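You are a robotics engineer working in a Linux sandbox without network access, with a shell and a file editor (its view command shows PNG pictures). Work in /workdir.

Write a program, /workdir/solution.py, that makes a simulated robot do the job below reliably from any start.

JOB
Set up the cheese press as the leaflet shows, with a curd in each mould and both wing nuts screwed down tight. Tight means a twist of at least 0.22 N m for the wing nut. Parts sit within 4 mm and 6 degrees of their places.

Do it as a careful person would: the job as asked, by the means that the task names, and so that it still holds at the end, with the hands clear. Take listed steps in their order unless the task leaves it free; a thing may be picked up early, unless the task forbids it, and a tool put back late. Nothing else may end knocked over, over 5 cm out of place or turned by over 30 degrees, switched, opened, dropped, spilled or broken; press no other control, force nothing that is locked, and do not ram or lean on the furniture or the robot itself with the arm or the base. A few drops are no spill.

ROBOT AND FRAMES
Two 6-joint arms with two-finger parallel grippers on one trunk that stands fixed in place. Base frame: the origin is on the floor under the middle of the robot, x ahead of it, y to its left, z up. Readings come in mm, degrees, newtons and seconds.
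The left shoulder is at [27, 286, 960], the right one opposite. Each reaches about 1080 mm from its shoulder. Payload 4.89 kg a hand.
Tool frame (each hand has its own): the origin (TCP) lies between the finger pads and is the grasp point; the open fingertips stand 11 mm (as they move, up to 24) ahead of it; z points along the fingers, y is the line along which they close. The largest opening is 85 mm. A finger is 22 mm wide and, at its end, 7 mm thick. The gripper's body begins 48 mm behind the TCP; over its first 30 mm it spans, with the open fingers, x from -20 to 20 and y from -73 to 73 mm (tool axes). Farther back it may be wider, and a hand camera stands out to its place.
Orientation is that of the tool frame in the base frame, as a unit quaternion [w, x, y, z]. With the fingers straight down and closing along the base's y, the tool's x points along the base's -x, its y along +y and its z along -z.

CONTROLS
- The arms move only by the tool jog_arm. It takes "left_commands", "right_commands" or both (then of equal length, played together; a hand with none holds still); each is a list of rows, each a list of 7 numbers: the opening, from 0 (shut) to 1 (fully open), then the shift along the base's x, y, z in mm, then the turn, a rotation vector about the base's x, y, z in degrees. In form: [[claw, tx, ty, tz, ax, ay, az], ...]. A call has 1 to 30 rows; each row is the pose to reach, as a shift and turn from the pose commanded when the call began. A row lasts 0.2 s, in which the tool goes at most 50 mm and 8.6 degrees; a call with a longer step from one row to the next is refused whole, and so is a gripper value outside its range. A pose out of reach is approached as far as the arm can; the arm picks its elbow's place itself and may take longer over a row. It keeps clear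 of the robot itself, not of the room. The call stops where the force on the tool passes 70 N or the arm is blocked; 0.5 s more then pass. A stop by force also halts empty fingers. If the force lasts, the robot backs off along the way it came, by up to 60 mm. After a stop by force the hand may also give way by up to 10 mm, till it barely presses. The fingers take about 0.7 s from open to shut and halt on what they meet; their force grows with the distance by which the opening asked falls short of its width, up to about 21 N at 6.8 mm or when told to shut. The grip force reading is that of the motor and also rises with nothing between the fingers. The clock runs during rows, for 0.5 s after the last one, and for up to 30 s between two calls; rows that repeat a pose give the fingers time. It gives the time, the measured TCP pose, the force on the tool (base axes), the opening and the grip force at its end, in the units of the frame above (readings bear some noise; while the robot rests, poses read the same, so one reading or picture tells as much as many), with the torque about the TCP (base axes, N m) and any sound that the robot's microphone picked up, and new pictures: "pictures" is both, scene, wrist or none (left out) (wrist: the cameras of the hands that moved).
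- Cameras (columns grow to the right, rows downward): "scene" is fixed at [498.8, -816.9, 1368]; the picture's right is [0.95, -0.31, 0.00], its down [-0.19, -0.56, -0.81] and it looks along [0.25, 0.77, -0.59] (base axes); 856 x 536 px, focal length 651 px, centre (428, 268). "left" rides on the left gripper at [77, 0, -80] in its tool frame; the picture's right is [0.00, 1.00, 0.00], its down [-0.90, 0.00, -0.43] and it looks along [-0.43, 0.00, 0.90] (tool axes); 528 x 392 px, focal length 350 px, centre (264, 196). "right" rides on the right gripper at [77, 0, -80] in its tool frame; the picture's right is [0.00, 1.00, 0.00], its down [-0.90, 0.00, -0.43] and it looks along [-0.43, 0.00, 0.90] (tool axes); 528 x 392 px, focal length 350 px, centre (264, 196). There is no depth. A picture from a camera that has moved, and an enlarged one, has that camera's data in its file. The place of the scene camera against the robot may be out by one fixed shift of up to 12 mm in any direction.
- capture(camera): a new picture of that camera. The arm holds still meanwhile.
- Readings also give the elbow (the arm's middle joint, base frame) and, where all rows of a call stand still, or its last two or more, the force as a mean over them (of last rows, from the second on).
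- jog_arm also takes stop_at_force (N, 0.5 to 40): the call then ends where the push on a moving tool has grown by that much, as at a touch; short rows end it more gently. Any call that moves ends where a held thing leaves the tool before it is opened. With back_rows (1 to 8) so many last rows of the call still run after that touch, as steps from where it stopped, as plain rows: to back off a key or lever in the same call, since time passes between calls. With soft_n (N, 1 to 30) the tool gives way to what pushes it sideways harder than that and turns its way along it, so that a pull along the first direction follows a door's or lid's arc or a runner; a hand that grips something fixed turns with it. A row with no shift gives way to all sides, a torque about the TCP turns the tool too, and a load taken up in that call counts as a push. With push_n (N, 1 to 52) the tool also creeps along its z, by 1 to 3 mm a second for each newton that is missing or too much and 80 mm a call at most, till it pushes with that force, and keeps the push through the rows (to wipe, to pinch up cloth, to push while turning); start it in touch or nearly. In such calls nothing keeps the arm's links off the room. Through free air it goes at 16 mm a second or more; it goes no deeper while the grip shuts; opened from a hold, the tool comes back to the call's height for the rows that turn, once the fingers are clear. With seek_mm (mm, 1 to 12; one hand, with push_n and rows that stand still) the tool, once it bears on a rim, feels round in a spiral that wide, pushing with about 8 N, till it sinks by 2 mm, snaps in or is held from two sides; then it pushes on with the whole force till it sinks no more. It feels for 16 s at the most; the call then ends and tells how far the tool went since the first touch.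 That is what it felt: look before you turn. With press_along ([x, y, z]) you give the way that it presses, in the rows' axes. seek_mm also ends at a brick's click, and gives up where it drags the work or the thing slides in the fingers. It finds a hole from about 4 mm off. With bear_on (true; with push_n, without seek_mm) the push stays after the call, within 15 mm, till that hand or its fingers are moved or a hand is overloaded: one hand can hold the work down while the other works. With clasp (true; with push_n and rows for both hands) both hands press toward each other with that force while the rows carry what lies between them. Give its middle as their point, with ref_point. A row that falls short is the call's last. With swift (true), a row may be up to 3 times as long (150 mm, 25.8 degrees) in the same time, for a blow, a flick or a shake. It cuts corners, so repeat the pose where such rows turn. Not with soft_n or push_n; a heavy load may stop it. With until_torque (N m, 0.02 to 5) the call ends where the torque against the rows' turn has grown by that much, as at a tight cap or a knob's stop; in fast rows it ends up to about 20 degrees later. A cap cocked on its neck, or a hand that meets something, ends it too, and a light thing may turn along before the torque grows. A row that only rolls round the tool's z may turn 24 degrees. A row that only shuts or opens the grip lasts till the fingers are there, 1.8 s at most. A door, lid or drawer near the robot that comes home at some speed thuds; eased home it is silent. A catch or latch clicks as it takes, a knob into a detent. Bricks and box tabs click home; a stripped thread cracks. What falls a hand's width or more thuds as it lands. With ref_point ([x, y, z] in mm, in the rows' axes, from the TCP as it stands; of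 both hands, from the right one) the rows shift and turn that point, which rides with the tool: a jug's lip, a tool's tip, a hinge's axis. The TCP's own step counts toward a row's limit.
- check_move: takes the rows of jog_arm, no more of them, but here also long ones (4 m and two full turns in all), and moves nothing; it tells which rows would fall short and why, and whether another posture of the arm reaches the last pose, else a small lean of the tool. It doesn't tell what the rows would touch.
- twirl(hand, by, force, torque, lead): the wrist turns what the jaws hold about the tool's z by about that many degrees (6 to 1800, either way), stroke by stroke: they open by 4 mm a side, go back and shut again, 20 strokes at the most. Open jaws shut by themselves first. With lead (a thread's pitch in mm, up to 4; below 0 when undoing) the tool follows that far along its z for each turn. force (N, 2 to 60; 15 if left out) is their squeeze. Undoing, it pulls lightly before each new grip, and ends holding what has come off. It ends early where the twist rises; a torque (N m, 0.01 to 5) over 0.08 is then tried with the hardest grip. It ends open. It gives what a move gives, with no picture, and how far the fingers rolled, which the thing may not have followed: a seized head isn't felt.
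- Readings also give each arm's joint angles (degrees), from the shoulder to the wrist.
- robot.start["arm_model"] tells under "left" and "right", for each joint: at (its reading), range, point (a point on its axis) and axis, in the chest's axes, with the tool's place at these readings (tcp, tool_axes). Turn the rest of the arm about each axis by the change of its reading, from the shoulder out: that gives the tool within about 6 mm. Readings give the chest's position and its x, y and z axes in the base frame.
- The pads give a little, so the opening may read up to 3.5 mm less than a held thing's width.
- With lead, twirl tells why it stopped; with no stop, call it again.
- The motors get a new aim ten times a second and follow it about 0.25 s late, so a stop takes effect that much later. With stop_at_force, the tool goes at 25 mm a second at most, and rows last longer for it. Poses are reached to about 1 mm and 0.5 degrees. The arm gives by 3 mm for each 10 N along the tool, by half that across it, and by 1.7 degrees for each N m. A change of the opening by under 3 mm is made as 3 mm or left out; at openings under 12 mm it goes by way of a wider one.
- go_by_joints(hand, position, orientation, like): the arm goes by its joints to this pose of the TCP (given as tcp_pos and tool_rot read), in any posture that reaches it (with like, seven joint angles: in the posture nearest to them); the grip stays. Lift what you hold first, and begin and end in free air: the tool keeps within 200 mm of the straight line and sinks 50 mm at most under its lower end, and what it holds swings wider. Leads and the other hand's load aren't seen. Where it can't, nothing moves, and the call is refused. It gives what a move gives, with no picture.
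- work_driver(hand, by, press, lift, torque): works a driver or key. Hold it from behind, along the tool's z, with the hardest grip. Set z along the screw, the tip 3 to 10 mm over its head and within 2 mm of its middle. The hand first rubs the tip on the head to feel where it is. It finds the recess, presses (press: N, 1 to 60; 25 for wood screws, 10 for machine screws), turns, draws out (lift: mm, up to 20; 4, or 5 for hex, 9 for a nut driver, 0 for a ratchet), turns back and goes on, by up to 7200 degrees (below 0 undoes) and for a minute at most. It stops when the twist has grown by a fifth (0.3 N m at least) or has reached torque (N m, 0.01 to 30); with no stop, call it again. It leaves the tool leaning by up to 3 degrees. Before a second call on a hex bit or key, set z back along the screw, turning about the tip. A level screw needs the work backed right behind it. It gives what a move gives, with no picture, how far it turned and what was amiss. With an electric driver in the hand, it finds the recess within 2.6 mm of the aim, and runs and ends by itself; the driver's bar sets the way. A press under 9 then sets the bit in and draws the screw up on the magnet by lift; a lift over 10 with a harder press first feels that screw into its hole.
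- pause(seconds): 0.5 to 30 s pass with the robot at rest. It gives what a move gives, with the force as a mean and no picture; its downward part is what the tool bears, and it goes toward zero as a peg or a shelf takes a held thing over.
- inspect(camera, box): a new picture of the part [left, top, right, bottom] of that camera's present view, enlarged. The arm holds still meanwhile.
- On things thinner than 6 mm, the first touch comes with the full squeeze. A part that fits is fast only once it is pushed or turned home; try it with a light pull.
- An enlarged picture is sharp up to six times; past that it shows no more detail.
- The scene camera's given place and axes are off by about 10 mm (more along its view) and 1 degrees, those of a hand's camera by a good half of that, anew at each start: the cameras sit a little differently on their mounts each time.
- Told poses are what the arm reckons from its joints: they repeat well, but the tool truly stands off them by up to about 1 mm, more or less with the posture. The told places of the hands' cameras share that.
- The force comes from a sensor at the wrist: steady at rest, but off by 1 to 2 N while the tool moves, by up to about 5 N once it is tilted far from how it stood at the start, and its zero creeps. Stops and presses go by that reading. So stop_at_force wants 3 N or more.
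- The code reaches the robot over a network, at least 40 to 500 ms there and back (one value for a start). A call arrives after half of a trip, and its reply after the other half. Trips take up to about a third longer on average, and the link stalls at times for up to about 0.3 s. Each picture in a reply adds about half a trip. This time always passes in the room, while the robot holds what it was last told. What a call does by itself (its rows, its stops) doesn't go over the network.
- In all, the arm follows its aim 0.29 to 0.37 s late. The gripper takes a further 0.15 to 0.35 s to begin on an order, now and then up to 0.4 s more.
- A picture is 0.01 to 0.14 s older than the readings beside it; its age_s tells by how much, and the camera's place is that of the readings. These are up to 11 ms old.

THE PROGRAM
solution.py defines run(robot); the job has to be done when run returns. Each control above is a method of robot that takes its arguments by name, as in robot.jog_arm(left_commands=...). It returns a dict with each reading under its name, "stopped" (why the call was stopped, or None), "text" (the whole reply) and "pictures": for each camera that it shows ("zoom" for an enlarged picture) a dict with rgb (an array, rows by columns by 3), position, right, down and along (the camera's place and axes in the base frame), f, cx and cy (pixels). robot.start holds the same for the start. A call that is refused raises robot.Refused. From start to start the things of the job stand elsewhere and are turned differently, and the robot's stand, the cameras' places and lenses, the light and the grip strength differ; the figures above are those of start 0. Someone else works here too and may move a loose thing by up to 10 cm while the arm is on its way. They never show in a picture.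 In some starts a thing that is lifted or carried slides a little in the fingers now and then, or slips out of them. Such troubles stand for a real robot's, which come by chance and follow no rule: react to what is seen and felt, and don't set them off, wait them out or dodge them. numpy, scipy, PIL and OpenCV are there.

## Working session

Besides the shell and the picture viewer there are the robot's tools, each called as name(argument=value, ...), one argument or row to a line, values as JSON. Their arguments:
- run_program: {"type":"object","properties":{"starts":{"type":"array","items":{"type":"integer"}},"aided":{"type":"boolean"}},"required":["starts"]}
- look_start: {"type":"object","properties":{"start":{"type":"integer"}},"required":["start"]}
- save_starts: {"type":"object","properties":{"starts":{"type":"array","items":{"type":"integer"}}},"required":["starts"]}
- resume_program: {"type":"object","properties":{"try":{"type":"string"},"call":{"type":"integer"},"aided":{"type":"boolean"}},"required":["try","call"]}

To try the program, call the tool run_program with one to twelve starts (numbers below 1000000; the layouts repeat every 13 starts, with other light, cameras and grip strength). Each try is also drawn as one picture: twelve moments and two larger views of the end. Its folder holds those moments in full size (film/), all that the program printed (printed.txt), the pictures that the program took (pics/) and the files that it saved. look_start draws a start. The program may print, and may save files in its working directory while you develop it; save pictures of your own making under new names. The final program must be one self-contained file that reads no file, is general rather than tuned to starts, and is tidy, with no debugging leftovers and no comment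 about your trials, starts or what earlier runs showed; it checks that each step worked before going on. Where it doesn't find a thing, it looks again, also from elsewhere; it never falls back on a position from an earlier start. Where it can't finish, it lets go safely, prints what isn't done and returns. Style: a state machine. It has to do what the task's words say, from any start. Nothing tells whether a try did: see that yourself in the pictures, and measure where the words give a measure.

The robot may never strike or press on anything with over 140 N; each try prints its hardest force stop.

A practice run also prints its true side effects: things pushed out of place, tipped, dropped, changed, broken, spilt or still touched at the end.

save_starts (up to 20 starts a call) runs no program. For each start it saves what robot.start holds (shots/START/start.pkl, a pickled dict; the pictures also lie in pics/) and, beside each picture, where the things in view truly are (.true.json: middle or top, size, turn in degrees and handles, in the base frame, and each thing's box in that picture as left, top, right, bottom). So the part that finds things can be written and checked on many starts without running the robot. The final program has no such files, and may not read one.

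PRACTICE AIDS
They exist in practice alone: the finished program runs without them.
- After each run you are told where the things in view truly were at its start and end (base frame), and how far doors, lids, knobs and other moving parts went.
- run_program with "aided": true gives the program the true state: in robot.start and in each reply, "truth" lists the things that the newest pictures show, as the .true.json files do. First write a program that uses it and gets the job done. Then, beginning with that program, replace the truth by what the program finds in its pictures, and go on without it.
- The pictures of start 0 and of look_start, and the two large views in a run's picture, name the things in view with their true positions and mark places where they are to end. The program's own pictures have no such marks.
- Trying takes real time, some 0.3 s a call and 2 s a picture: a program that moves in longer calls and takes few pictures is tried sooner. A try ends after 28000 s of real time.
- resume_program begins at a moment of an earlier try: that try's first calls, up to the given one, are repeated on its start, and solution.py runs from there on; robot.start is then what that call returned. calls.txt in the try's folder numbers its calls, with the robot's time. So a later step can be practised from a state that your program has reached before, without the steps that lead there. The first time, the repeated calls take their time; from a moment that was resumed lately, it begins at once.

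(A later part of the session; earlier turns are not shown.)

```bash
cd /workdir/runs; grep -E '\*\*|stop:|^\[[0-9]+ [0-9]+s\] [A-Z_]+ |search (follower|mould|curd|wing nut|spring) 1' 034_start49/log.txt | awk -F'[[ ]' '$2>=150 && $2<=700' | cut -c1-135 | grep -v 'CARRY\|CHECK_FITTED'
```

```text
[151 336s] TAKE curd [801.2 276.2 766.2]
[159 359s] FIT_IN curd [801.7 276.3 790. ]
[166 367s] LOCATE follower [705.5 308.1 761.2]
[170 376s] TAKE follower [705.1 308.3 760.9]
[178 395s] FIT_IN follower [705.1 308.6 784.7]
[185 402s] LOCATE follower [985.1 423.3 757.2]
[189 411s] TAKE follower [985.9 423.7 756.9]
[197 434s] FIT_IN follower [986.1 423.7 781.1]
[204 441s] LOCATE wooden bar [ 865.2 -214.4  758.5]
[209 452s] TAKE wooden bar [ 865.4 -214.4  758.5]
[217 471s] FIT_IN wooden bar [ 865.3 -214.4  783.1]
[225 484s] CHECK_AGAIN wooden bar [745.3 -19.3 867.1]
[230 490s] LOCATE spring [ 818.6 -267.3  757.2]
[234 501s] TAKE spring [ 818.5 -267.9  756.7]
[242 522s] FIT_IN spring [ 818.8 -268.2  780.6]
[249 532s] LOCATE spring [ 908.6 -289.2  757.5]
[253 541s] TAKE spring [ 908.3 -289.6  757.6]
[260 559s] FIT_IN spring [ 908.4 -290.3  782.3]
[267 569s] LOCATE red bar [ 945.1 -214.3  757.6]
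[271 576s] TAKE red bar [ 945.4 -214.4  757.2]
[278 592s]    stop: stopped in row 15 (right hand): the held thing left the tool; the commanded pose is now th [-0.5, 0.5, -0.3] w 0.0 
[278 592s] ** Trouble: the right hand did not arrive (stopped in row 15 (right hand): the held thing left the tool; the commanded pose 
[278 592s] RECOVER red bar [ 945.9 -214.4  782.6]
[280 595s] REVIEW red bar [ 836.4 -127.6  911.9]
[312 648s] LOCATE red bar [ 850.2 -134.5  756.1]
[316 665s] TAKE red bar [ 850.2 -132.2  755.7]
[323 684s] FIT_IN red bar [ 850.  -132.3  780.9]
[331 695s] CHECK_AGAIN red bar [745.1 -19.4 910.1]
[336 701s] LOCATE wing nut [ 725.  -206.2  751. ]
[340 710s] TAKE wing nut [ 725.  -206.2  751.2]
[346 727s] SET_ASIDE wing nut [ 725.4 -205.8  777.2]
[352 741s] CHECK_SET_DOWN wing nut [ 728.6 -207.7  750.9]
[354 743s] ** The wing nut is not where it was.
[354 743s] LOOK_NEARBY wing nut [ 728.6 -207.7  751.4]
[360 753s]    search wing nut 1 T 2s [('0.72', [722.0, -209.0, 751.0], 89)]
[360 753s] LOCATE wing nut [ 721.6 -209.1  750.9]
[364 760s] TAKE wing nut [ 721.3 -209.2  751.2]
[370 776s] SET_ASIDE wing nut [ 720.4 -208.6  776.1]
[375 786s] CHECK_SET_DOWN wing nut [ 728.9 -207.9  751.4]
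[377 788s] ** The wing nut is not where it was.
[377 788s] LOOK_NEARBY wing nut [ 728.9 -207.9  751.5]
[383 798s]    search wing nut 1 T 2s [('0.73', [721.0, -207.0, 752.0], 89)]
[383 798s] LOCATE wing nut [ 721.4 -206.6  751.7]
[387 805s] TAKE wing nut [ 721.4 -206.4  751.6]
[393 821s] SET_ASIDE wing nut [ 720.7 -206.4  777.3]
[398 832s] CHECK_SET_DOWN wing nut [ 728.7 -207.4  751.1]
[400 834s] ** The wing nut is not where it was.
[400 834s] LOOK_NEARBY wing nut [ 728.6 -207.4  751.6]
[406 844s]    search wing nut 1 T 2s [('0.74', [722.0, -208.0, 751.0], 90)]
[406 844s] LOCATE wing nut [ 721.7 -208.4  751.4]
[410 850s] TAKE wing nut [ 721.6 -208.7  751.1]
[416 866s] SET_ASIDE wing nut [ 720.9 -208.3  776.4]
[421 876s] CHECK_SET_DOWN wing nut [ 728.  -208.   751.8]
[423 878s] ** The wing nut is not where it was.
[423 878s] REVIEW wing nut [ 728.1 -207.9  751.6]
[455 931s] LOCATE wing nut [ 721.7 -206.3  750.9]
[459 945s] TAKE wing nut [ 721.5 -206.5  751.5]
[465 960s] SET_ASIDE wing nut [ 721.  -206.3  776.6]
[470 970s] CHECK_SET_DOWN wing nut [ 728.2 -208.5  751.4]
[472 972s] ** The wing nut is not where it was.
[472 972s] LOOK_NEARBY wing nut [ 728.1 -208.5  751.6]
[478 982s]    search wing nut 1 T 2s [('0.75', [722.0, -207.0, 751.0], 90)]
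[478 982s] LOCATE wing nut [ 721.9 -206.8  751.3]
[482 990s] TAKE wing nut [ 721.8 -206.7  751.2]
[488 1005s] SET_ASIDE wing nut [ 721.  -206.2  777.4]
[493 1015s] CHECK_SET_DOWN wing nut [ 728.  -207.2  752.3]
[495 1016s] ** The wing nut is not where it was.
[495 1016s] LOOK_NEARBY wing nut [ 728.  -207.2  751.9]
[501 1026s]    search wing nut 1 T 2s [('0.73', [722.0, -205.0, 752.0], 89)]
[501 1026s] LOCATE wing nut [ 721.7 -205.1  751.6]
[505 1033s] TAKE wing nut [ 721.6 -205.4  751.4]
[511 1048s] SET_ASIDE wing nut [ 721.7 -205.3  776.7]
[516 1059s] CHECK_SET_DOWN wing nut [ 728.  -207.6  750.9]
[518 1060s] ** The wing nut is not where it was.
[518 1060s] LOOK_NEARBY wing nut [ 728.  -207.6  752.5]
[524 1070s]    search wing nut 1 T 2s [('0.75', [722.0, -205.0, 751.0], 89)]
[524 1070s] LOCATE wing nut [ 721.6 -205.1  751.1]
[528 1077s] TAKE wing nut [ 721.5 -205.4  751.4]
[534 1092s] SET_ASIDE wing nut [ 720.5 -204.7  776.9]
[539 1103s] CHECK_SET_DOWN wing nut [ 728.7 -207.8  751.1]
[541 1105s] ** The wing nut is not where it was.
[541 1105s] REVIEW wing nut [ 728.7 -207.8  751.5]
[573 1158s] LOCATE wing nut [ 721.5 -209.1  750.7]
[577 1172s] TAKE wing nut [ 721.4 -209.1  751.3]
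[583 1187s] SET_ASIDE wing nut [ 721.1 -208.8  777. ]
[588 1197s] CHECK_SET_DOWN wing nut [ 728.4 -207.4  752.7]
[590 1199s] ** The wing nut is not where it was.
[590 1199s] LOOK_NEARBY wing nut [ 728.4 -207.4  752.6]
[596 1209s]    search wing nut 1 T 3s [('0.73', [722.0, -206.0, 751.0], 89)]
[596 1209s] LOCATE wing nut [ 721.8 -206.3  751.3]
[600 1217s] TAKE wing nut [ 721.6 -206.7  751.3]
[604 1230s] ** The fingers did not get the wing nut.
[606 1234s] LOCATE wing nut [ 721.8 -206.7  751.2]
[610 1241s] ** The wing nut is not where it was.
[610 1241s] LOOK_NEARBY wing nut [ 721.8 -206.7  751.2]
[616 1252s]    search wing nut 1 T 3s [('0.71', [714.0, -203.0, 751.0], 89)]
[616 1252s] LOCATE wing nut [ 714.  -203.1  751.3]
[620 1260s] TAKE wing nut [ 714.2 -203.   751.3]
[626 1275s] SET_ASIDE wing nut [ 714.3 -203.2  776.5]
[631 1287s] CHECK_SET_DOWN wing nut [ 728.7 -208.   751. ]
[633 1289s] LOCATE wing nut [ 727.9 -208.3  751.6]
[637 1294s] TAKE wing nut [ 728.  -208.1  751.2]
[637 1294s] TIP_OVER wing nut [ 728.  -208.1  751.2]
[643 1312s] LOOK_NEARBY wing nut [ 723.2 -206.7  749.9]
[650 1327s]    search wing nut 1 T 3s [('0.83', [723.0, -206.0, 750.0], 120)]
[650 1327s] LOCATE wing nut [ 742.3 -292.3  751.1]
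[654 1335s] TAKE wing nut [ 742.4 -292.4  751.5]
[654 1335s] TIP_OVER wing nut [ 742.4 -292.4  751.5]
[660 1353s] LOOK_NEARBY wing nut [ 744.9 -296.7  749.9]
[666 1363s]    search wing nut 1 T 4s [('0.72', [745.0, -298.0, 750.0], 119)]
[666 1363s] LOCATE wing nut [ 723.2 -205.8  750.1]
[670 1374s] TAKE wing nut [ 723.1 -205.7  750.2]
[676 1389s] STAND_UP wing nut [ 723.1 -205.8  750.4]
[679 1398s] CHECK_SET_DOWN wing nut [ 728.2 -207.8  757.4]
[681 1401s] LOCATE wing nut [ 734.5 -214.5  754. ]
[685 1408s] TAKE wing nut [ 734.4 -214.4  753.9]
[693 1428s] FIT_IN wing nut [ 734.5 -214.   779. ]
[700 1436s] LOCATE wing nut [ 744.9 -298.1  750. ]
```

```bash
cd /workdir; ls; ls dev; wc -l dev/*.py; cat dev/build.sh
```

```text
dev
pics
runs
shots
solution.py
start0
P.pkl
a_geom.py
b_shape.py
bak22
bak23
bak24
bak26
bak27
bak32
base0.py
build.sh
c48.py
c_kind.py
cal.pkl
cal2.pkl
cal3.py
cal4.py
cal5.py
cal6.py
d_view.py
dv.py
e_scene.py
ed.py
f_plan.py
g_arm.py
h_job.py
h_job_v1.txt
layouts.pkl
loc0.py
mont.py
ng.py
p1.py
pan0.py
pv.py
st.py
t1.py
t10.py
t11.py
t12.py
t13.py
t2.py
t3.py
t4.py
t5.py
t6.py
t7.py
t8.py
t9.py
x_dbg.py
x_id.py
x_id_old.py
x_rec.py
zerr.py
   175 dev/a_geom.py
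   341 dev/b_shape.py
    31 dev/base0.py
    11 dev/c48.py
   121 dev/c_kind.py
    11 dev/cal3.py
    73 dev/cal4.py
    21 dev/cal5.py
    52 dev/cal6.py
   300 dev/d_view.py
     8 dev/dv.py
   271 dev/e_scene.py
     4 dev/ed.py
   351 dev/f_plan.py
   112 dev/g_arm.py
   772 dev/h_job.py
    22 dev/loc0.py
    13 dev/mont.py
    13 dev/ng.py
    21 dev/p1.py
    12 dev/pan0.py
    32 dev/pv.py
    19 dev/st.py
    26 dev/t1.py
    12 dev/t10.py
    21 dev/t11.py
    15 dev/t12.py
    20 dev/t13.py
    52 dev/t2.py
    29 dev/t3.py
    35 dev/t4.py
    22 dev/t5.py
    28 dev/t6.py
    12 dev/t7.py
    35 dev/t8.py
    10 dev/t9.py
   165 dev/x_dbg.py
    35 dev/x_id.py
   116 dev/x_id_old.py
    46 dev/x_rec.py
    17 dev/zerr.py
  3482 total
#!/bin/bash
# build.sh [final | "opt dict" [run call]]
cd /workdir/dev
cat a_geom.py b_shape.py c_kind.py d_view.py e_scene.py f_plan.py g_arm.py h_job.py > ../solution.py
if [ "$1" != final ]; then cat x_dbg.py >> ../solution.py; echo "OPT=dict($1)" >> ../solution.py
 if [ -n "$2" ]; then echo "RESUME=('$2',$3)" >> ../solution.py; else echo "RESUME=None" >> ../solution.py; fi; fi
```

```bash
cd /workdir/dev; sed -n 1,420p h_job.py
```

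```text
# ---------------------------------------------------------------- the job

LIKELY_HEIGHT = 742.0
BAR_TOP, PITCH, SNUG, TIGHT = 174.0, 1.25, 0.12, 0.35
WING_OPENING, FORK_OPENING, FORK_PLAY = WING_SPAN + 14, 22.0, 25.0
MOST_ROLL, HOLDING_FORCE, DRAGGING_FORCE = 155.0, 20.0, 4.0
MOST_STEPS, MOST_HANDLINGS, MOST_REVIEWS, MOST_TROUBLES, MOST_STROKES = 900, 60, 14, 25, 100
# Where a part that sticks on its way in is tried next: along and across the camera's view.
PECKS = ((0, 0), (1.3, 0), (-1.3, 0), (0, 1.3), (0, -1.3), (2.6, 0), (-2.6, 0))


class Seat:
    """A place in the press: its kind of part, x and height on the base, how far the part sinks past the rim, how far
    the hand may lean, and from how high the part finds its own way down."""

    def __init__(self, kind, x, z, depth, most_lean, free_fall=4.0):
        self.kind, self.x, self.z, self.depth, self.most_lean, self.free_fall = kind, x, z, depth, most_lean, free_fall
        self.on_post, self.thing, self.snug, self.tight = z + depth == POST_TOP, None, False, False


def seats_in_order():
    pockets, posts = (-POCKET_X, POCKET_X), (-POST_X, POST_X)
    return ([Seat(PAN, 0, 28, 5, 42, 2.25)] + [Seat(MOULD, x, 32, 13, 22) for x in pockets]
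            + [Seat(CURD, x, 32, 58, 22, 15) for x in pockets] + [Seat(FOLLOWER, x, 80, 10, 32) for x in pockets]
            + [Seat(WOODEN_BAR, 0, 118, 76, 15)] + [Seat(SPRING, x, 132, 62, 22, 42) for x in posts]
            + [Seat(RED_BAR, 0, 162, 32, 15)] + [Seat(NUT, x, 182, 12, 22) for x in posts])


class Job:
    """The state machine. Each state is a method that returns the next one."""

    def __init__(self, robot):
        self.robot, self.arms = robot, [Arm(robot, "left"), Arm(robot, "right")]
        self.scene, self.seats = None, seats_in_order()
        self.thing = self.seat = self.site = self.grasp = self.taken_from = self.last_seen = None
        self.worker = self.holder = None
        self.arm, self.views, self.failed = self.arms[0], [], []
        self.steps = self.handlings = self.drags = self.losses = self.reviews = 0
        self.troubles = self.mishaps = self.strokes = 0

    def run(self):
        state = self.survey
        while state:
            self.steps += 1
            try:
                state = self.finish() if self.steps == MOST_STEPS else state()
            except (Trouble, ValueError, self.robot.Refused) as trouble:
                print("Trouble:", trouble)
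                self.troubles += 1
                state = self.recover if self.troubles < MOST_TROUBLES and self.steps < MOST_STEPS else self.finish
                if self.troubles > MOST_TROUBLES + 2:
                    state = self.report

    @property
    def base(self):
        return self.scene.all(BASE)[0]

    def placed(self):
        return [seat.thing for seat in self.seats if seat.thing]

    def loose(self, *kinds):
        return [thing for thing in self.scene.things if thing.kind in kinds and thing not in self.placed()]

    def nearest_arm(self, things):
        middle = np.mean([thing.middle for thing in things], axis=0)
        return min(self.arms, key=lambda arm: np.linalg.norm(middle - arm.kinematics.root))

    # -------------------------------------------------------------- moving and looking

    def park(self, arm):
        if not arm.parked:
            arm.follow(route(self.scene, arm, arm.home, swept_hand(arm.width), step=45))

    def travel(self, arm, goal, opening=FULL_OPENING):
        """Takes a hand to a pose, with what it holds, after the other one has got out of the way."""
        if not self.holder:
            self.park(self.arms[arm is self.arms[0]])
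        self.arm = arm
        if self.grasp:
            balls = np.vstack([hand_balls(self.grasp.width), self.thing.kind.balls(self.grasp.held)])
            arm.follow(route(self.scene, arm, goal, balls, [self.thing], 6 if self.thing.kind is BASE else 25))
        else:
            arm.asked = opening
            arm.follow(route(self.scene, arm, goal, swept_hand(max(opening, arm.width)), step=45))

    def overview(self, arm, target, yaw, lean=0.0):
        """A picture of the target from high above, the hand leaning outward as far as its reach demands."""
        outward = np.cross(unit((target - arm.kinematics.root) * (1, 1, 0)), Z)
        tools = hand_pose((0, 0, 0), yaw, np.arange(lean, 45, 3)[:, None] * outward)
        cameras = tools @ MOUNT
        tools = shifted(tools, target - cameras[:, :3, 3] - 400 * cameras[:, :3, 2])
        tools[:, 2, 3] = np.maximum(tools[:, 2, 3], target[2] + 270)
        goal = tools[np.argmax(np.minimum(arm.kinematics.spare(tools), 10))]
        if self.scene:
            self.travel(arm, goal)
        else:
            arm.move(goal, 45)
        return arm.look()

    def sweep(self, turn_by=0.0):
        """Pictures of the whole board and what is round it."""
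        views = []
        for arm in sorted(self.arms, key=lambda arm: arm.parked):
            for x, y, yaw, lean in ((270, -40, 0, 0), (290, 60, -80, 10), (40, 90, -85, 15), (20, -30, 0, 0),
                                    (60, 20, 65, 10), (270, 50, 80, 10)):
                target = apply(self.scene.board.place, (-arm.sign * x, y, BOARD_THICKNESS))
                views.append(self.overview(arm, target, arm.sign * yaw + turn_by, lean))
        return views

    def close_look(self, thing, unlike=(), border=20.0):
        """An enlarged picture of a thing by the better placed camera, from another side than the views in unlike."""
        sights = [view.place[:3, 2] for view in unlike]
        options = [(*viewpoint(self.scene, arm, thing.middle, 270, sights), arm) for arm in self.arms]
        near = self.nearest_arm([thing])
        cost, tool, arm = min(options, key=lambda o: o[0] + 2 * (o[2] is not near) + 1.5 * o[2].parked)
        if not np.isfinite(cost):
            raise Trouble(f"no view of the {thing.kind.name}")
        self.travel(arm, tool)
        return arm.zoom(apply(thing.place, thing.kind.hull), border)

    def examine(self, thing):
        """Corrects the place of a thing by close looks from two sides. Returns whether it is there."""
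        self.views = [self.close_look(thing)]
        self.views.append(self.close_look(thing, self.views))
        seen = self.scene.pin_down(thing, self.views)
        if seen.score > LEAST_SCORE:
            thing.place = seen.place
        return seen.score > LEAST_SCORE

    def check_press(self, views):
        """Corrects the place of the press if the pictures show it; the farther off, the clearer they have to."""
        base = self.scene.refit(self.base, views)
        way = np.abs(apply(base.place, BASE.hull) - apply(self.base.place, BASE.hull)).max()
        shows = base.score > min(LEAST_SCORE + way / 50, 0.65) or (base.support > 0.65 and way < 3)
        if shows:
            self.move_press(base.place)
        return shows

    def move_press(self, place):
        """Notes that the base stands at place, and with it all that is fitted."""
        change = place @ inverse(self.base.place)
        self.base.place = place
        for thing in self.placed():
            thing.place = change @ thing.place

    def find_missing(self, views):
        """Searches for the parts that are not known, first where and as they are likely to lie."""
        likely = [(kind, 130 * (kind is not WOODEN_BAR), False) for kind in PARTS]
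        for kind, margin, thorough in likely + [(kind, 130, True) for kind in PARTS]:
            wanted = kind.count - len(self.scene.all(kind))
            if wanted:
                self.scene.search(kind, views, wanted, margin, thorough)

    # -------------------------------------------------------------- states: finding and choosing

    def survey(self):
        """Finds the board and the base, calibrates the hand cameras, and finds the parts."""
        self.scene, views = None, []
        for arm in self.arms:
            target = np.array([790, arm.sign * 260, LIKELY_HEIGHT])
            own = [self.overview(arm, target, arm.sign * yaw + 10 * self.troubles) for yaw in (-30, 30)]
            arm.camera.balance(own)
            views += own
            if arm is self.arms[0]:
                arm.move(arm.home, 45)
        board = rough_board(views, LIKELY_HEIGHT)
        if board is None:
            raise Trouble("the board is not in sight")
        self.scene = Scene(board)
        views += self.sweep()
        for arm in self.arms:
            own = [view for view in views if view.camera is arm.camera]
            arm.camera.balance(own)
            calibrate_on_fingers(arm.camera, own)
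        self.scene.board.place = rough_board(views, LIKELY_HEIGHT)
        if not self.scene.settle(views):
            raise Trouble("the base is not in sight")
        self.find_missing(views)
        return self.choose

    def review(self):
        """Looks everything over again, each time from elsewhere, and with care where a thing was last seen."""
        self.reviews += 1
        views = self.sweep((0, 25, -25)[self.reviews % 3])
        if self.last_seen:
            arm, spot = self.nearest_arm([self.last_seen]), np.r_[self.last_seen.middle[:2], LIKELY_HEIGHT]
            views += [self.overview(arm, spot, heading(spot - arm.kinematics.root) + yaw) for yaw in (-75, 0, 75)]
        places = [self.base.place] + [thing.place for thing in Scene(self.scene.board.place).search(BASE, views, 1, 60)]
        fits = []
        for place in places:
            self.move_press(max(place @ BASE.spins, key=lambda spun: spun[:3, 0] @ places[0][:3, 0]))
            fits.append(self.scene.refit(self.base, views))
        self.move_press(max(fits, key=lambda base: base.support).place)
        self.scene.things = [thing for thing in self.scene.things if thing not in self.loose(*PARTS)]
        self.find_missing(views)
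        return self.choose

    def choose(self):
        """Picks the next thing to move: the base and what is in its way, then the parts in the leaflet's order."""
        self.thing = self.seat = self.site = None
        self.mishaps = 0
        empty = [seat for seat in self.seats if not seat.thing]
        if not empty:
            return self.hold_base if self.reviews <= MOST_REVIEWS else self.finish
        if any(len(self.scene.all(kind)) < kind.count for kind in PARTS) and self.reviews < 2:
            return self.review
        if self.handlings > MOST_HANDLINGS:
            return self.finish
        if not self.loose(empty[0].kind):
            return self.look_in_seats if self.reviews < MOST_REVIEWS else self.finish
        if len(empty) == len(self.seats):
            self.thing = self.plan_site()
        if not self.thing:
            candidates = self.loose(empty[0].kind)
            self.thing = min(candidates, key=lambda t: tilt(t.place) + np.linalg.norm(t.middle - self.base.middle) / 10)
            root = self.nearest_arm(candidates).kinematics.root
            self.seat = max((seat for seat in empty if seat.kind is empty[0].kind),
                            key=lambda seat: np.linalg.norm(apply(self.base.place, (seat.x, 0, 0)) - root))
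        return self.locate

    def plan_site(self):
        """Chooses where the base is to stand. Returns what has to be moved for that, or None."""
        loose = self.loose(*PARTS)
        post_arm, pocket_arm = (self.nearest_arm(self.scene.all(kind) or loose) for kind in (NUT, MOULD))
        places, costs = base_sites(self.scene, post_arm, pocket_arm)
        if np.isfinite(costs[0]):
            return None
        places, costs = places[np.isfinite(costs)], costs[np.isfinite(costs)]
        gaps = np.array([gaps_to_base(places, thing.kind.balls(thing.place)[:, :3]) for thing in loose])
        costs += np.sum(np.maximum(45 - gaps, 0) / 15 + 20 * (gaps < 10), axis=0)
        costs += 100 * (gaps_to_base(places, apply(self.scene.board.place, BOARD.surface)) < 10)
        best = np.argmin(costs)
        self.site = places[best]
        return loose[np.argmin(gaps[:, best])] if gaps[:, best].min() < 10 else self.base

    def locate(self):
        """Measures the thing closely before it is taken."""
        return self.take if self.examine(self.thing) else self.lose_track

    def lose_track(self):
        print(f"The {self.thing.kind.name} is not where it was.")
        self.last_seen = self.thing
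        self.losses += 1
        return self.review if self.thing.kind is BASE or self.losses % 4 == 0 else self.look_nearby

    def look_nearby(self):
        """Searches for the thing round the place where it was, from three sides."""
        thing, views = self.thing, []
        for _ in range(3):
            views.append(self.close_look(thing, views, 110))
        self.scene.things.remove(thing)
        return self.choose if self.scene.search(thing.kind, views, 1, 200, True) else self.review

    def look_in_seats(self):
        """Looks whether the part that is wanted next, and is nowhere to be seen, has fallen into a seat or onto it."""
        empty = [seat for seat in self.seats if not seat.thing]
        for seat in empty:
            self.seat, self.thing = seat, Thing(seat.kind, self.base.place @ pose(position=(seat.x, 0, seat.z)))
            if seat.kind is empty[0].kind and self.reviews % 4 == 2 and self.examine(self.thing):
                self.scene.things.append(self.thing)
                return self.check_again
        return self.review

    # -------------------------------------------------------------- states: taking and setting down

    def goal(self, seat):
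        """Where a part belongs, and the part that it sits in, if any, each as last seen."""
        host = {MOULD: PAN, CURD: MOULD, FOLLOWER: MOULD}.get(seat.kind)
        goal = self.base.place @ pose(position=(seat.x, 0, seat.z))
        for other in self.seats:
            if other.kind is host and other.x in (0, seat.x):
                offset = other.thing.place[:3, 3] - apply(self.base.place, (other.x, 0, 0))
                return shifted(goal, offset * (1, 1, 0)), other.thing
        return goal, None

    def rim(self, seat):
        return self.base.place[2, 3] + seat.z + seat.depth

    def final_placing(self, grasp):
        """Cost and tool pose for putting the thing straight where it belongs."""
        kind, seat = self.thing.kind, self.seat
        if kind is BASE:
            return best_placing(self.scene, grasp, self.thing, self.site @ kind.spins, most_lean=20)
        if not seat:
            return np.inf, None
        spins = MOULD.spins if kind is NUT else kind.spins
        floor = self.rim(seat) + 2.5 if kind is CURD else -np.inf
        return best_placing(self.scene, grasp, self.thing, self.goal(seat)[0] @ spins, 0.0, seat.depth + 15,
                            seat.most_lean, floor, 40)

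    def spots(self, arms):
        reserved = [] if self.site is None else Thing(BASE, self.site).solids()
        return free_spots(self.scene, arms, self.thing, reserved)

    def plan_grasp(self):
        """The best grasp that takes the thing to its place or, failing that, to a better one on the board, or None."""
        options = [grasp for arm in self.arms for grasp in grasps(self.scene, arm, self.thing)]
        for grasp in options:
            grasp.cost += 1.5 * grasp.arm.parked + 1.5 * self.failed.count((self.thing.kind, grasp.family))
        options.sort(key=lambda grasp: grasp.cost)
        spots = {arm: self.spots([arm]) for arm in self.arms}
        for placing in (self.final_placing, lambda g: best_setting_down(self.scene, g, self.thing, spots[g.arm])):
            best, least = None, np.inf
            for grasp in options:
                cost, grasp.release = placing(grasp) if grasp.cost < least else (np.inf, None)
                if grasp.cost + cost < least:
                    best, least = grasp, grasp.cost + cost
            if best:
                return best
        return None

    def worth_tipping(self):
        """Whether the thing is a nut on its hub that can be tipped onto its wings, and from there be stood up."""
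        nut = self.thing
        if nut.kind is not NUT or abs(tilt(nut.place) - 90) > 18 or abs(nut.place[2, 0]) > 0.5:
            return False
        if all(np.isinf(plan_tipping(self.scene, arm, nut)[0]) for arm in self.arms):
            return False
        grasp = self.grasp_at(on_wing_tips(self.scene, nut))
        return bool(grasp and grasp.rights_it)

    def last_look(self, arm, tool, opening):
        """Brings the hand before the thing and measures it again. If it has moved, returns the state for that."""
        thing, before = self.thing, self.thing.place
        self.travel(arm, backed(tool, BACK_OFF), opening)
        view = arm.zoom(apply(thing.place, thing.kind.hull))
        now = self.scene.refit(thing, [view])
        if now.score < 0.35:
            return self.lose_track
        if np.linalg.norm(now.middle - thing.middle) > 4:
            thing.place = now.place
            return self.locate
        self.views = [old for old in self.views if old.camera is arm.camera] + [view]
        self.scene.measure(thing, self.views)
        return self.take if thing.kind.turned(before, thing.place) > 4 else None

    def take(self):
        """Grips the thing and lifts it."""
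        self.handlings += 1
        thing, grasp = self.thing, self.plan_grasp()
        if not (grasp and grasp.rights_it) and self.worth_tipping():
            return self.tip_over
        if not grasp:
            return self.drag
        arm, before = grasp.arm, thing.middle
        instead = self.last_look(arm, grasp.tool, grasp.opening)
        if instead:
            return instead
        tool = shifted(grasp.tool, (thing.middle - before) * (1, 1, not grasp.at_ground))
        if not self.grip(grasp, tool):
            print(f"The fingers did not get the {thing.kind.name}.")
            self.failed.append((thing.kind, grasp.family))
            arm.set_fingers(grasp.opening)
            arm.move(backed(arm.tool, BACK_OFF))
            self.mishaps += 1
            return self.locate if self.mishaps < 2 else self.lose_track
        self.grasp, self.taken_from = grasp, thing.place
        if grasp.at_ground:
            return self.stand_up
        arm.move(shifted(arm.tool, (15 if thing.kind is BASE else 25) * Z), 6)
        return self.carry

    def grasp_at(self, place):
        """The grasp that the thing would get if it lay at that place."""
        self.thing.place, place = place, self.thing.place
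        grasp = self.plan_grasp()
        self.thing.place = place
        return grasp

    def plan_drag(self, arm):
        """Tool pose and way for a drag, another each time, and if possible one after which the thing can be gripped."""
        thing, helpful, others = self.thing, [], []
        for way in ways_to_drag(self.scene, arm, thing)[:16] if thing.kind is not BASE else ():
            tool = dragging_pose(self.scene, arm, thing, way) if len(helpful) <= self.drags % 4 else None
            if tool is not None:
                (helpful if self.grasp_at(shifted(thing.place, 0.8 * way)) else others).append((tool, way))
        if not helpful + others:
            raise Trouble(f"no way to take the {thing.kind.name}")
        return helpful[-1] if helpful else others[self.drags % len(others)]

    def drag(self):
        """Draws a thing that can't be gripped where it lies to a place with more room."""
        thing, arm = self.thing, self.nearest_arm([self.thing])
        tool, way = self.plan_drag(arm)
        self.drags += 1
        self.travel(arm, backed(tool, BACK_OFF), 0)
        if arm.feel(tool, 4) is not None or arm.feel(shifted(tool, -14 * Z), 3, 14) is not None:
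            arm.press(arm.kinematics.between(arm.tool, shifted(arm.tool, way), 2.5), DRAGGING_FORCE)
            thing.place = shifted(thing.place, way)
        arm.move(shifted(arm.tool, 30 * Z))
        self.last_seen = thing
        return self.look_nearby

    def tip_over(self):
        """Presses the wings of a lying nut to the ground. It stays so, and then their tips are easy to grip."""
        nut = self.thing
        plans = [(*plan_tipping(self.scene, arm, nut), arm) for arm in self.arms]
        _, tool, arm = min(plans, key=lambda plan: plan[0] + 1.5 * plan[2].parked)
        before = nut.middle
        instead = self.last_look(arm, tool, TIPPING_OPENING)
        if instead:
            return instead
        tool = shifted(tool, (nut.middle - before) * (1, 1, 0))
        start = shifted(tool, 6 * Z - 4.5 * unit(nut.place[:3, 2] * (1, 1, 0)))
        arm.move(shifted(start, 15 * Z))
        if arm.feel(start, 4, 10) is None and arm.feel(tool, 3, 8) is None:
            arm.feel(shifted(tool, -2.5 * Z), 3)
        arm.move(shifted(arm.tool, 30 * Z), 6)
        nut.place = on_wing_tips(self.scene, nut)
        return self.look_nearby

    def stand_up(self):
        """Puts a fallen nut on its foot. It creeps out of a grip at the very fingertips, so this is one move."""
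        self.travel(self.arm, shifted(self.grasp.release, 1.0 * Z))
        self.let_go()
        return self.check_set_down

    def grip(self, grasp, tool):
```

```bash
cd /workdir/dev; sed -n 420,772p h_job.py
```

```text
    def grip(self, grasp, tool):
        """Brings the fingers round the thing, feeling for the ground if need be, and shuts them. Returns success."""
        arm = grasp.arm
        if (arm.feel(tool, 5) or 0) > 2.5:
            return False
        if grasp.at_ground:
            advance = (pad_tip(grasp.width) - pad_tip(arm.width)) * -tool[2, 2]
            arm.feel(shifted(tool, -(advance + 4) * Z), 3, 12)
            tool = shifted(tool, np.clip(arm.tool[2, 3] + advance + 0.9 - tool[2, 3], -1.5, 1.5) * Z)
            arm.move(shifted(tool, -0.4 * Z), 2)
        if self.thing.kind is CURD:
            arm.grip_softly(grasp.width)
        else:
            arm.set_fingers(0)
        grasp.held = grasp.as_taken = shifted(grasp.held, (inverse(arm.tool) @ tool)[:3, 3] * (1, 0, 1))
        return -4.5 < arm.width - grasp.width < 3

    def look_at_held(self, also=np.zeros((0, 3))):
        """Finds how the thing sits in the fingers; it may have slid or turned. Returns the picture."""
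        grasp, kind = self.grasp, self.thing.kind
        if not grasp.holds:
            raise Trouble(f"the {kind.name} has left the fingers")
        self.thing.place = self.arm.tool @ grasp.held
        view = self.arm.zoom(np.vstack([apply(self.thing.place, kind.hull), also]), 15)
        if kind is BASE:
            best, slid = self.scene.refit(self.thing, [view], (6, 6, 2, 1, 1, 8), 30), True
        else:
            best, slid = fit_in_hand(kind, view, grasp.as_taken, grasp.width)
        if best.support < 0.35:
            raise Trouble(f"the {kind.name} doesn't show in the fingers")
        grasp.held, self.thing.place = inverse(view.tool) @ best.place, best.place
        if slid:
            grasp.as_taken = grasp.held
        return view

    def carry(self):
        """Sees how the thing is held, and takes it to its place if it can go there."""
        self.look_at_held()
        cost, tool = self.final_placing(self.grasp)
        if not np.isfinite(cost):
            return self.set_aside
        if self.thing.kind is BASE:
            return self.set_down(tool)
        self.travel(self.arm, self.looking_pose(tool))
        return self.fit_in

    def set_aside(self):
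        """Puts the thing on a free spot of the board, from where it can be taken in a better way, or else back."""
        user = self.nearest_arm([self.base] + self.loose(self.thing.kind))
        spots = self.spots([self.arm, user]) or self.spots([self.arm])
        cost, tool = best_setting_down(self.scene, self.grasp, self.thing, spots)
        if not np.isfinite(cost):
            cost, tool = best_placing(self.scene, self.grasp, self.thing, self.taken_from[None])
        if not np.isfinite(cost):
            raise Trouble(f"no place to put the {self.thing.kind.name}")
        return self.set_down(tool)

    def set_down(self, tool):
        """Takes the thing to where this tool pose puts it, and lowers it unless it has shifted on the way."""
        self.travel(self.arm, shifted(tool, 20 * Z))
        planned = apply(self.arm.tool @ self.grasp.held, self.thing.kind.hull)
        self.look_at_held()
        if np.abs(apply(self.thing.place, self.thing.kind.hull) - planned).max() > 12:
            return self.carry
        self.lower_and_let_go()
        return self.check_set_down

    def lower_and_let_go(self):
        thing, arm = self.thing, self.arm
        gap = self.scene.gap(thing.kind, arm.tool @ self.grasp.held, leave_out=thing)[0]
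        arm.feel(shifted(arm.tool, -(gap + 8) * Z), 6 if thing.kind is BASE else 3, 12)
        self.let_go()

    def let_go(self):
        self.thing.place = self.arm.tool @ self.grasp.held
        self.arm.set_fingers(self.grasp.opening)
        self.grasp = None
        self.arm.move(backed(self.arm.tool, BACK_OFF))

    def check_set_down(self):
        """Sees where the thing has come to stand."""
        thing = self.thing
        self.scene.let_settle(thing, 6 if thing.kind.bar else 12)
        if not (self.examine(thing) if thing.kind is BASE else self.scene.measure(thing, [self.close_look(thing)])):
            return self.lose_track
        return self.review if self.mishaps else self.choose

    # -------------------------------------------------------------- states: fitting a part

    def over_seat(self, tool):
        """The tool pose raised until the camera sees the seat under the held part."""
        height = self.rim(self.seat) + (26 if self.seat.on_post else 8)
        return shifted(tool, (height - (tool @ self.grasp.held)[2, 3]) * Z)

    def looking_pose(self, tool):
        """The same, but beside the posts for a bar, which would hide them."""
        inward = tool[:3, 1] * np.sign(tool[:3, 1] @ (self.arm.kinematics.root - tool[:3, 3]))
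        return shifted(self.over_seat(tool), 45 * self.seat.kind.bar * inward)

    def aim(self):
        """Measures the press, the held part and its seat. Returns the pose that the part is to get."""
        seat, arm, thing = self.seat, self.arm, self.thing
        thing.place = arm.tool @ self.grasp.held
        press_shows = self.check_press([arm.look()])
        goal, host = self.goal(seat)
        if seat.on_post:
            posts = [self.base.place @ pose(position=(x, 0, 0)) for x in ((seat.x,) if seat.x else (-POST_X, POST_X))]
            post = Thing(POST, min(posts, key=lambda place: apart(place, arm.tool @ MOUNT)))
            view = self.look_at_held(apply(post.place, POST.hull))
            slack, blockers = (1, 1, 0.4, 0.02, 0.02, 0.02), self.scene.solids([self.base])
            found = fit(POST.shape, post.place, [view], slack, CLOSE_REACHES, blockers)
            seen = found.support > 0.5 and found.count > 15
            goal = shifted(goal, (found.place[:3, 3] - post.place[:3, 3]) * (seen, seen, 0))
        else:
            view = self.look_at_held(apply(goal, MOULD.hull))
            seen = host and self.scene.measure(host, [view], (1.5, 1.5, 0.05, 0.02, 0.02, 1), 0.8)
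            goal = self.goal(seat)[0]
        if not (seen or press_shows):
            raise Trouble("the press is not where it was")
        upright = levelled(thing.place, thing.middle)[:3, :3]
        if seat.kind.round or seat.kind is NUT:
            return pose(upright, goal[:3, 3])
        return max(goal @ seat.kind.spins, key=lambda place: place[:3, 0] @ upright[:, 0])

    def line_up(self):
        """Brings the part upright over its seat. Returns the tool pose that seats it."""
        seat, grasp, arm = self.seat, self.grasp, self.arm
        for _ in range(3):
            tool = self.aim() @ inverse(grasp.held)
            if arm.miss(self.looking_pose(tool)) < 7:
                break
            others, balls = self.scene.obstacles([self.thing] + self.placed()), grasp.balls - (0, 0, 0, 3)
            if not np.isfinite(rate(arm, tool[None], [self.over_seat(tool)[None]], balls, others)[0]):
                raise Trouble(f"the {seat.kind.name} can't go in as it is held")
            arm.move(self.looking_pose(tool), 5)
        if seat.kind.bar:
            arm.move(self.over_seat(tool), 10)
        return tool

    def fit_in(self):
        """Lowers the part until it rests in its seat, and lets go. A curd is let down the last stretch."""
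        seat, grasp, arm = self.seat, self.grasp, self.arm
        for along, across in PECKS:
            tool = shifted(self.line_up(), along * unit(np.cross(arm.tool[:3, 1], Z)))
            if seat.kind.bar:
                tool = turned_about(tool, np.degrees(across / (2 * POST_X)) * Z, apply(tool, MOUNT[:3, 3]))
            else:
                tool = shifted(tool, across * tool[:3, 1])
            arm.move(shifted(tool, (seat.depth + 5) * Z), 6)
            if seat.kind is CURD:
                short = self.rim(seat) + 2.5 - apply(tool, grasp.balls[:, :3])[:, 2].min()
                left = arm.feel(shifted(tool, max(short, 0) * Z), 5) or 0
            else:
                left = (arm.feel(shifted(tool, -3 * Z), 5, 6) or 0) - 3
            if not grasp.holds or left < seat.free_fall:
                place = tool @ grasp.held
                self.let_go()
                self.thing.place = place
                return self.check_fitted
            print(f"The {seat.kind.name} stuck {left:.1f} mm over its seat.")
            arm.move(self.over_seat(arm.tool), 6)
            arm.move(self.looking_pose(tool), 10)
        raise Trouble(f"the {seat.kind.name} does not go in")

    def sits_right(self, place, most_tilt):
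        """Whether the part is in its seat at that place. A nut may be screwed part of the way down."""
        goal, kind = self.goal(self.seat)[0], self.seat.kind
        height, askew = place[2, 3] - goal[2, 3], wrap(heading(place[:3, 0]) - heading(goal[:3, 0]), 180)
        if kind is NUT:
            return apart(place, goal) < 7 and -16 < height < 3.5 and tilt(place) < most_tilt
        aligned = tilt(place) < most_tilt and (kind.round or abs(askew) < 4)
        return apart(place, goal) < 4 and abs(height) < 3.5 and aligned

    def check_fitted(self):
        """Looks whether the part sits where it belongs. The long parts, and any in doubt, get a second check."""
        thing = self.thing
        view = self.arm.zoom(apply(thing.place, thing.kind.hull))
        seen = self.scene.refit(thing, [view], (2, 2, 0.7, 0.7, 0.7, 3), 3)
        if thing.kind is PAN or thing.kind.bar or seen.support < 0.65 or not self.sits_right(seen.place, 3):
            return self.check_again
        return self.accept(seen.place)

    def check_again(self):
        """Measures the part from two other sides, and the press with it."""
        thing = self.thing
        if not self.examine(thing):
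            return self.lose_track
        self.check_press(self.views + [self.arm.look()])
        if self.sits_right(thing.place, 2.5 if thing.kind is PAN else 10 if thing.kind.bar else 6):
            return self.accept(thing.place)
        print(f"The {thing.kind.name} does not sit right.")
        return self.choose

    def accept(self, place):
        """Notes the part as fitted."""
        height = self.goal(self.seat)[0][2, 3]
        self.thing.place = levelled(place, place[:3, 3])
        self.thing.place[2, 3] = min(place[2, 3], height) if self.thing.kind is NUT else height
        self.seat.thing, self.last_seen = self.thing, None
        return self.choose

    # -------------------------------------------------------------- states: the wing nuts

    def nut_seats(self):
        return [seat for seat in self.seats if seat.kind is NUT]

    def hold_base(self):
        """One hand presses the base onto the board, or it would turn with the nuts that the other hand screws down."""
        tops = np.array([seat.thing.middle + 30 * Z for seat in self.nut_seats()])
        self.worker = max(self.arms, key=lambda arm: arm.kinematics.spare(arm.facing(tops)).min())
        arm = self.arms[self.worker is self.arms[0]]
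        tool = pressing_pose(self.scene, arm, room_for_turning(self.worker, tops))
        if tool is not None:
            self.travel(arm, backed(tool, BACK_OFF), 0)
            base = self.scene.refit(self.base, [arm.look()])
            if base.support < 0.4 or apart(base.place, self.base.place) > 5:
                raise Trouble("the press is not where it was")
            arm.move(tool)
            if arm.feel(shifted(tool, -22 * Z), 4, 22) is None:
                raise Trouble("the fingers do not meet the base")
            self.holder = arm
            arm.press(np.array([arm.tool] * 8), HOLDING_FORCE, bear_on=True)
        return self.choose_nut

    def release_base(self):
        arm, self.holder = self.holder, None
        if arm:
            arm.move(shifted(backed(arm.tool, 20), 10 * Z), 6)

    def choose_nut(self):
        """Picks the higher of the nuts that are not tight; they go down in turns, so that the bars stay level."""
        slack = [seat for seat in self.nut_seats() if not seat.tight]
        if not slack or self.strokes > MOST_STROKES:
            return self.finish
        self.seat = max(slack, key=lambda seat: seat.thing.place[2, 3])
        self.thing = self.seat.thing
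        return self.reach_nut

    def fork(self):
        """The tool pose, with the wrist wound back, in which the fingers stand beside the hub and behind the wings."""
        place = self.thing.place
        tools = hand_pose(apply(place, (0, 0, 5 + pad_tip(FORK_OPENING))), heading(place[:3, 0]) + np.array([-15, 165]))
        rolls = self.worker.kinematics.solve(tools)[1]
        return tools[np.argmin(np.where(rolls > -MOST_ROLL, rolls, np.inf))]

    def look_at_nut(self, slack, spread):
        """Corrects the place of the nut on its post. Returns whether it shows there."""
        nut = self.thing
        seen = self.scene.refit(nut, [self.worker.zoom(apply(nut.place, NUT.hull))], (*slack, 0.05, 0.05, 10), spread)
        if seen.score > 0.33:
            nut.place = seen.place
        return seen.score > 0.33

    def doubt_nut(self):
        """Takes both hands off the press, to see from elsewhere whether the nut is still on its post or, as one that
        is screwed on can't have left it, where the press is."""
        self.losses += 1
        self.worker.move(shifted(self.worker.tool, 30 * Z))
        self.release_base()
        if self.thing.place[2, 3] < self.goal(self.seat)[0][2, 3] - PITCH:
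            return self.review
        self.seat.thing = None
        return self.check_again

    def reach_nut(self):
        """Brings the open fingers down round the wings."""
        arm = self.worker
        self.travel(arm, shifted(self.fork(), 30 * Z), WING_OPENING)
        if not self.look_at_nut((1, 1, 0.5), 4):
            return self.doubt_nut
        arm.move(shifted(self.fork(), 20 * Z))
        if (arm.feel(self.fork(), 5) or 0) > 2.5:
            raise Trouble("the fingers do not get round the wing nut")
        return self.turn_nut

    def turn_nut(self):
        """One stroke of up to half a turn: fast while the nut runs freely, slowly up to the full twist near the bar."""
        arm, seat, nut = self.worker, self.seat, self.thing
        other, = [other for other in self.nut_seats() if other is not seat]
        bar_top = self.base.place[2, 3] + BAR_TOP
        self.strokes += 1
        seat.snug |= nut.place[2, 3] < bar_top + 0.8
        rate, twist = (4, TIGHT) if seat.snug else (15, SNUG)
        start = arm.wrist_roll()
        angle = min(180 + FORK_PLAY, MOST_ROLL - start, 30 * rate)
        arm.set_fingers(FORK_OPENING)
        resists = "torque" in (arm.roll(angle, rate, PITCH * angle / 360, until_torque=twist) or "")
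        turned = max(arm.wrist_roll() - start - FORK_PLAY, 0)
        x, y, z = nut.place[:3, 3]
        nut.place = flat_pose(x, y, z - PITCH * turned / 360, heading(nut.place[:3, 0]) - turned)
        seat.tight, seat.snug = resists and seat.snug, resists or seat.snug
        other.tight &= turned < 20
        arm.set_fingers(WING_OPENING)
        ahead = nut.place[2, 3] < min(bar_top + 0.8, other.thing.place[2, 3] - 0.3) and not other.tight
        if seat.tight or ahead or self.strokes > MOST_STROKES:
            arm.move(shifted(arm.tool, 30 * Z))
            return self.choose_nut
        return self.wind_back

    def wind_back(self):
        """Turns the open hand back for the next stroke."""
        arm = self.worker
        arm.roll(arm.wrist_roll(self.fork()) - arm.wrist_roll(), 23)
        if not self.look_at_nut((0.2, 0.2, 0.15), 1):
            return self.doubt_nut
        if arm.miss(self.fork()) > 2:
            arm.move(self.fork())
        return self.turn_nut

    # -------------------------------------------------------------- states: mishaps and the end

    def recover(self):
        """Gets the hand free, puts down what it still holds, and has everything looked over."""
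        arm = self.arm
        self.mishaps += 1
        self.release_base()
        if not self.scene or not self.scene.all(BASE):
            for arm in self.arms:
                arm.move(arm.home, 45)
            return self.survey
        if self.grasp and self.grasp.holds:
            if self.mishaps < 3:
                arm.move(shifted(arm.tool, 10 * Z), 5)
                return self.set_aside
            self.lower_and_let_go()
        elif self.grasp:
            self.let_go()
            if self.seat and apart(self.thing.place, self.goal(self.seat)[0]) < 25:
                self.thing.place = shifted(self.thing.place, self.goal(self.seat)[0][:3, 3] - self.thing.place[:3, 3])
                return self.check_fitted
        elif arm.tool[2, 3] < self.scene.table + 260:
            arm.set_fingers(max(arm.width, arm.asked, WING_OPENING * (self.strokes > 0)))
            arm.move(backed(arm.tool, BACK_OFF))
        self.last_seen = self.thing
        return self.review

    def finish(self):
        """Leaves the hands empty and clear."""
        self.release_base()
        if self.grasp:
            self.lower_and_let_go()
        for arm in sorted(self.arms, key=lambda arm: arm is not self.arm) if self.scene else ():
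            self.park(arm)
        return self.report

    def report(self):
        undone = [f"a {seat.kind.name} is not fitted" for seat in self.seats if not seat.thing]
        undone += ["a wing nut is not tight" for seat in self.seats if seat.kind is NUT and not seat.tight]
        print("Not done: " + "; ".join(undone) + "." if undone else "The press is set up and both wing nuts are tight.")


def run(robot):
    Job(robot).run()
```

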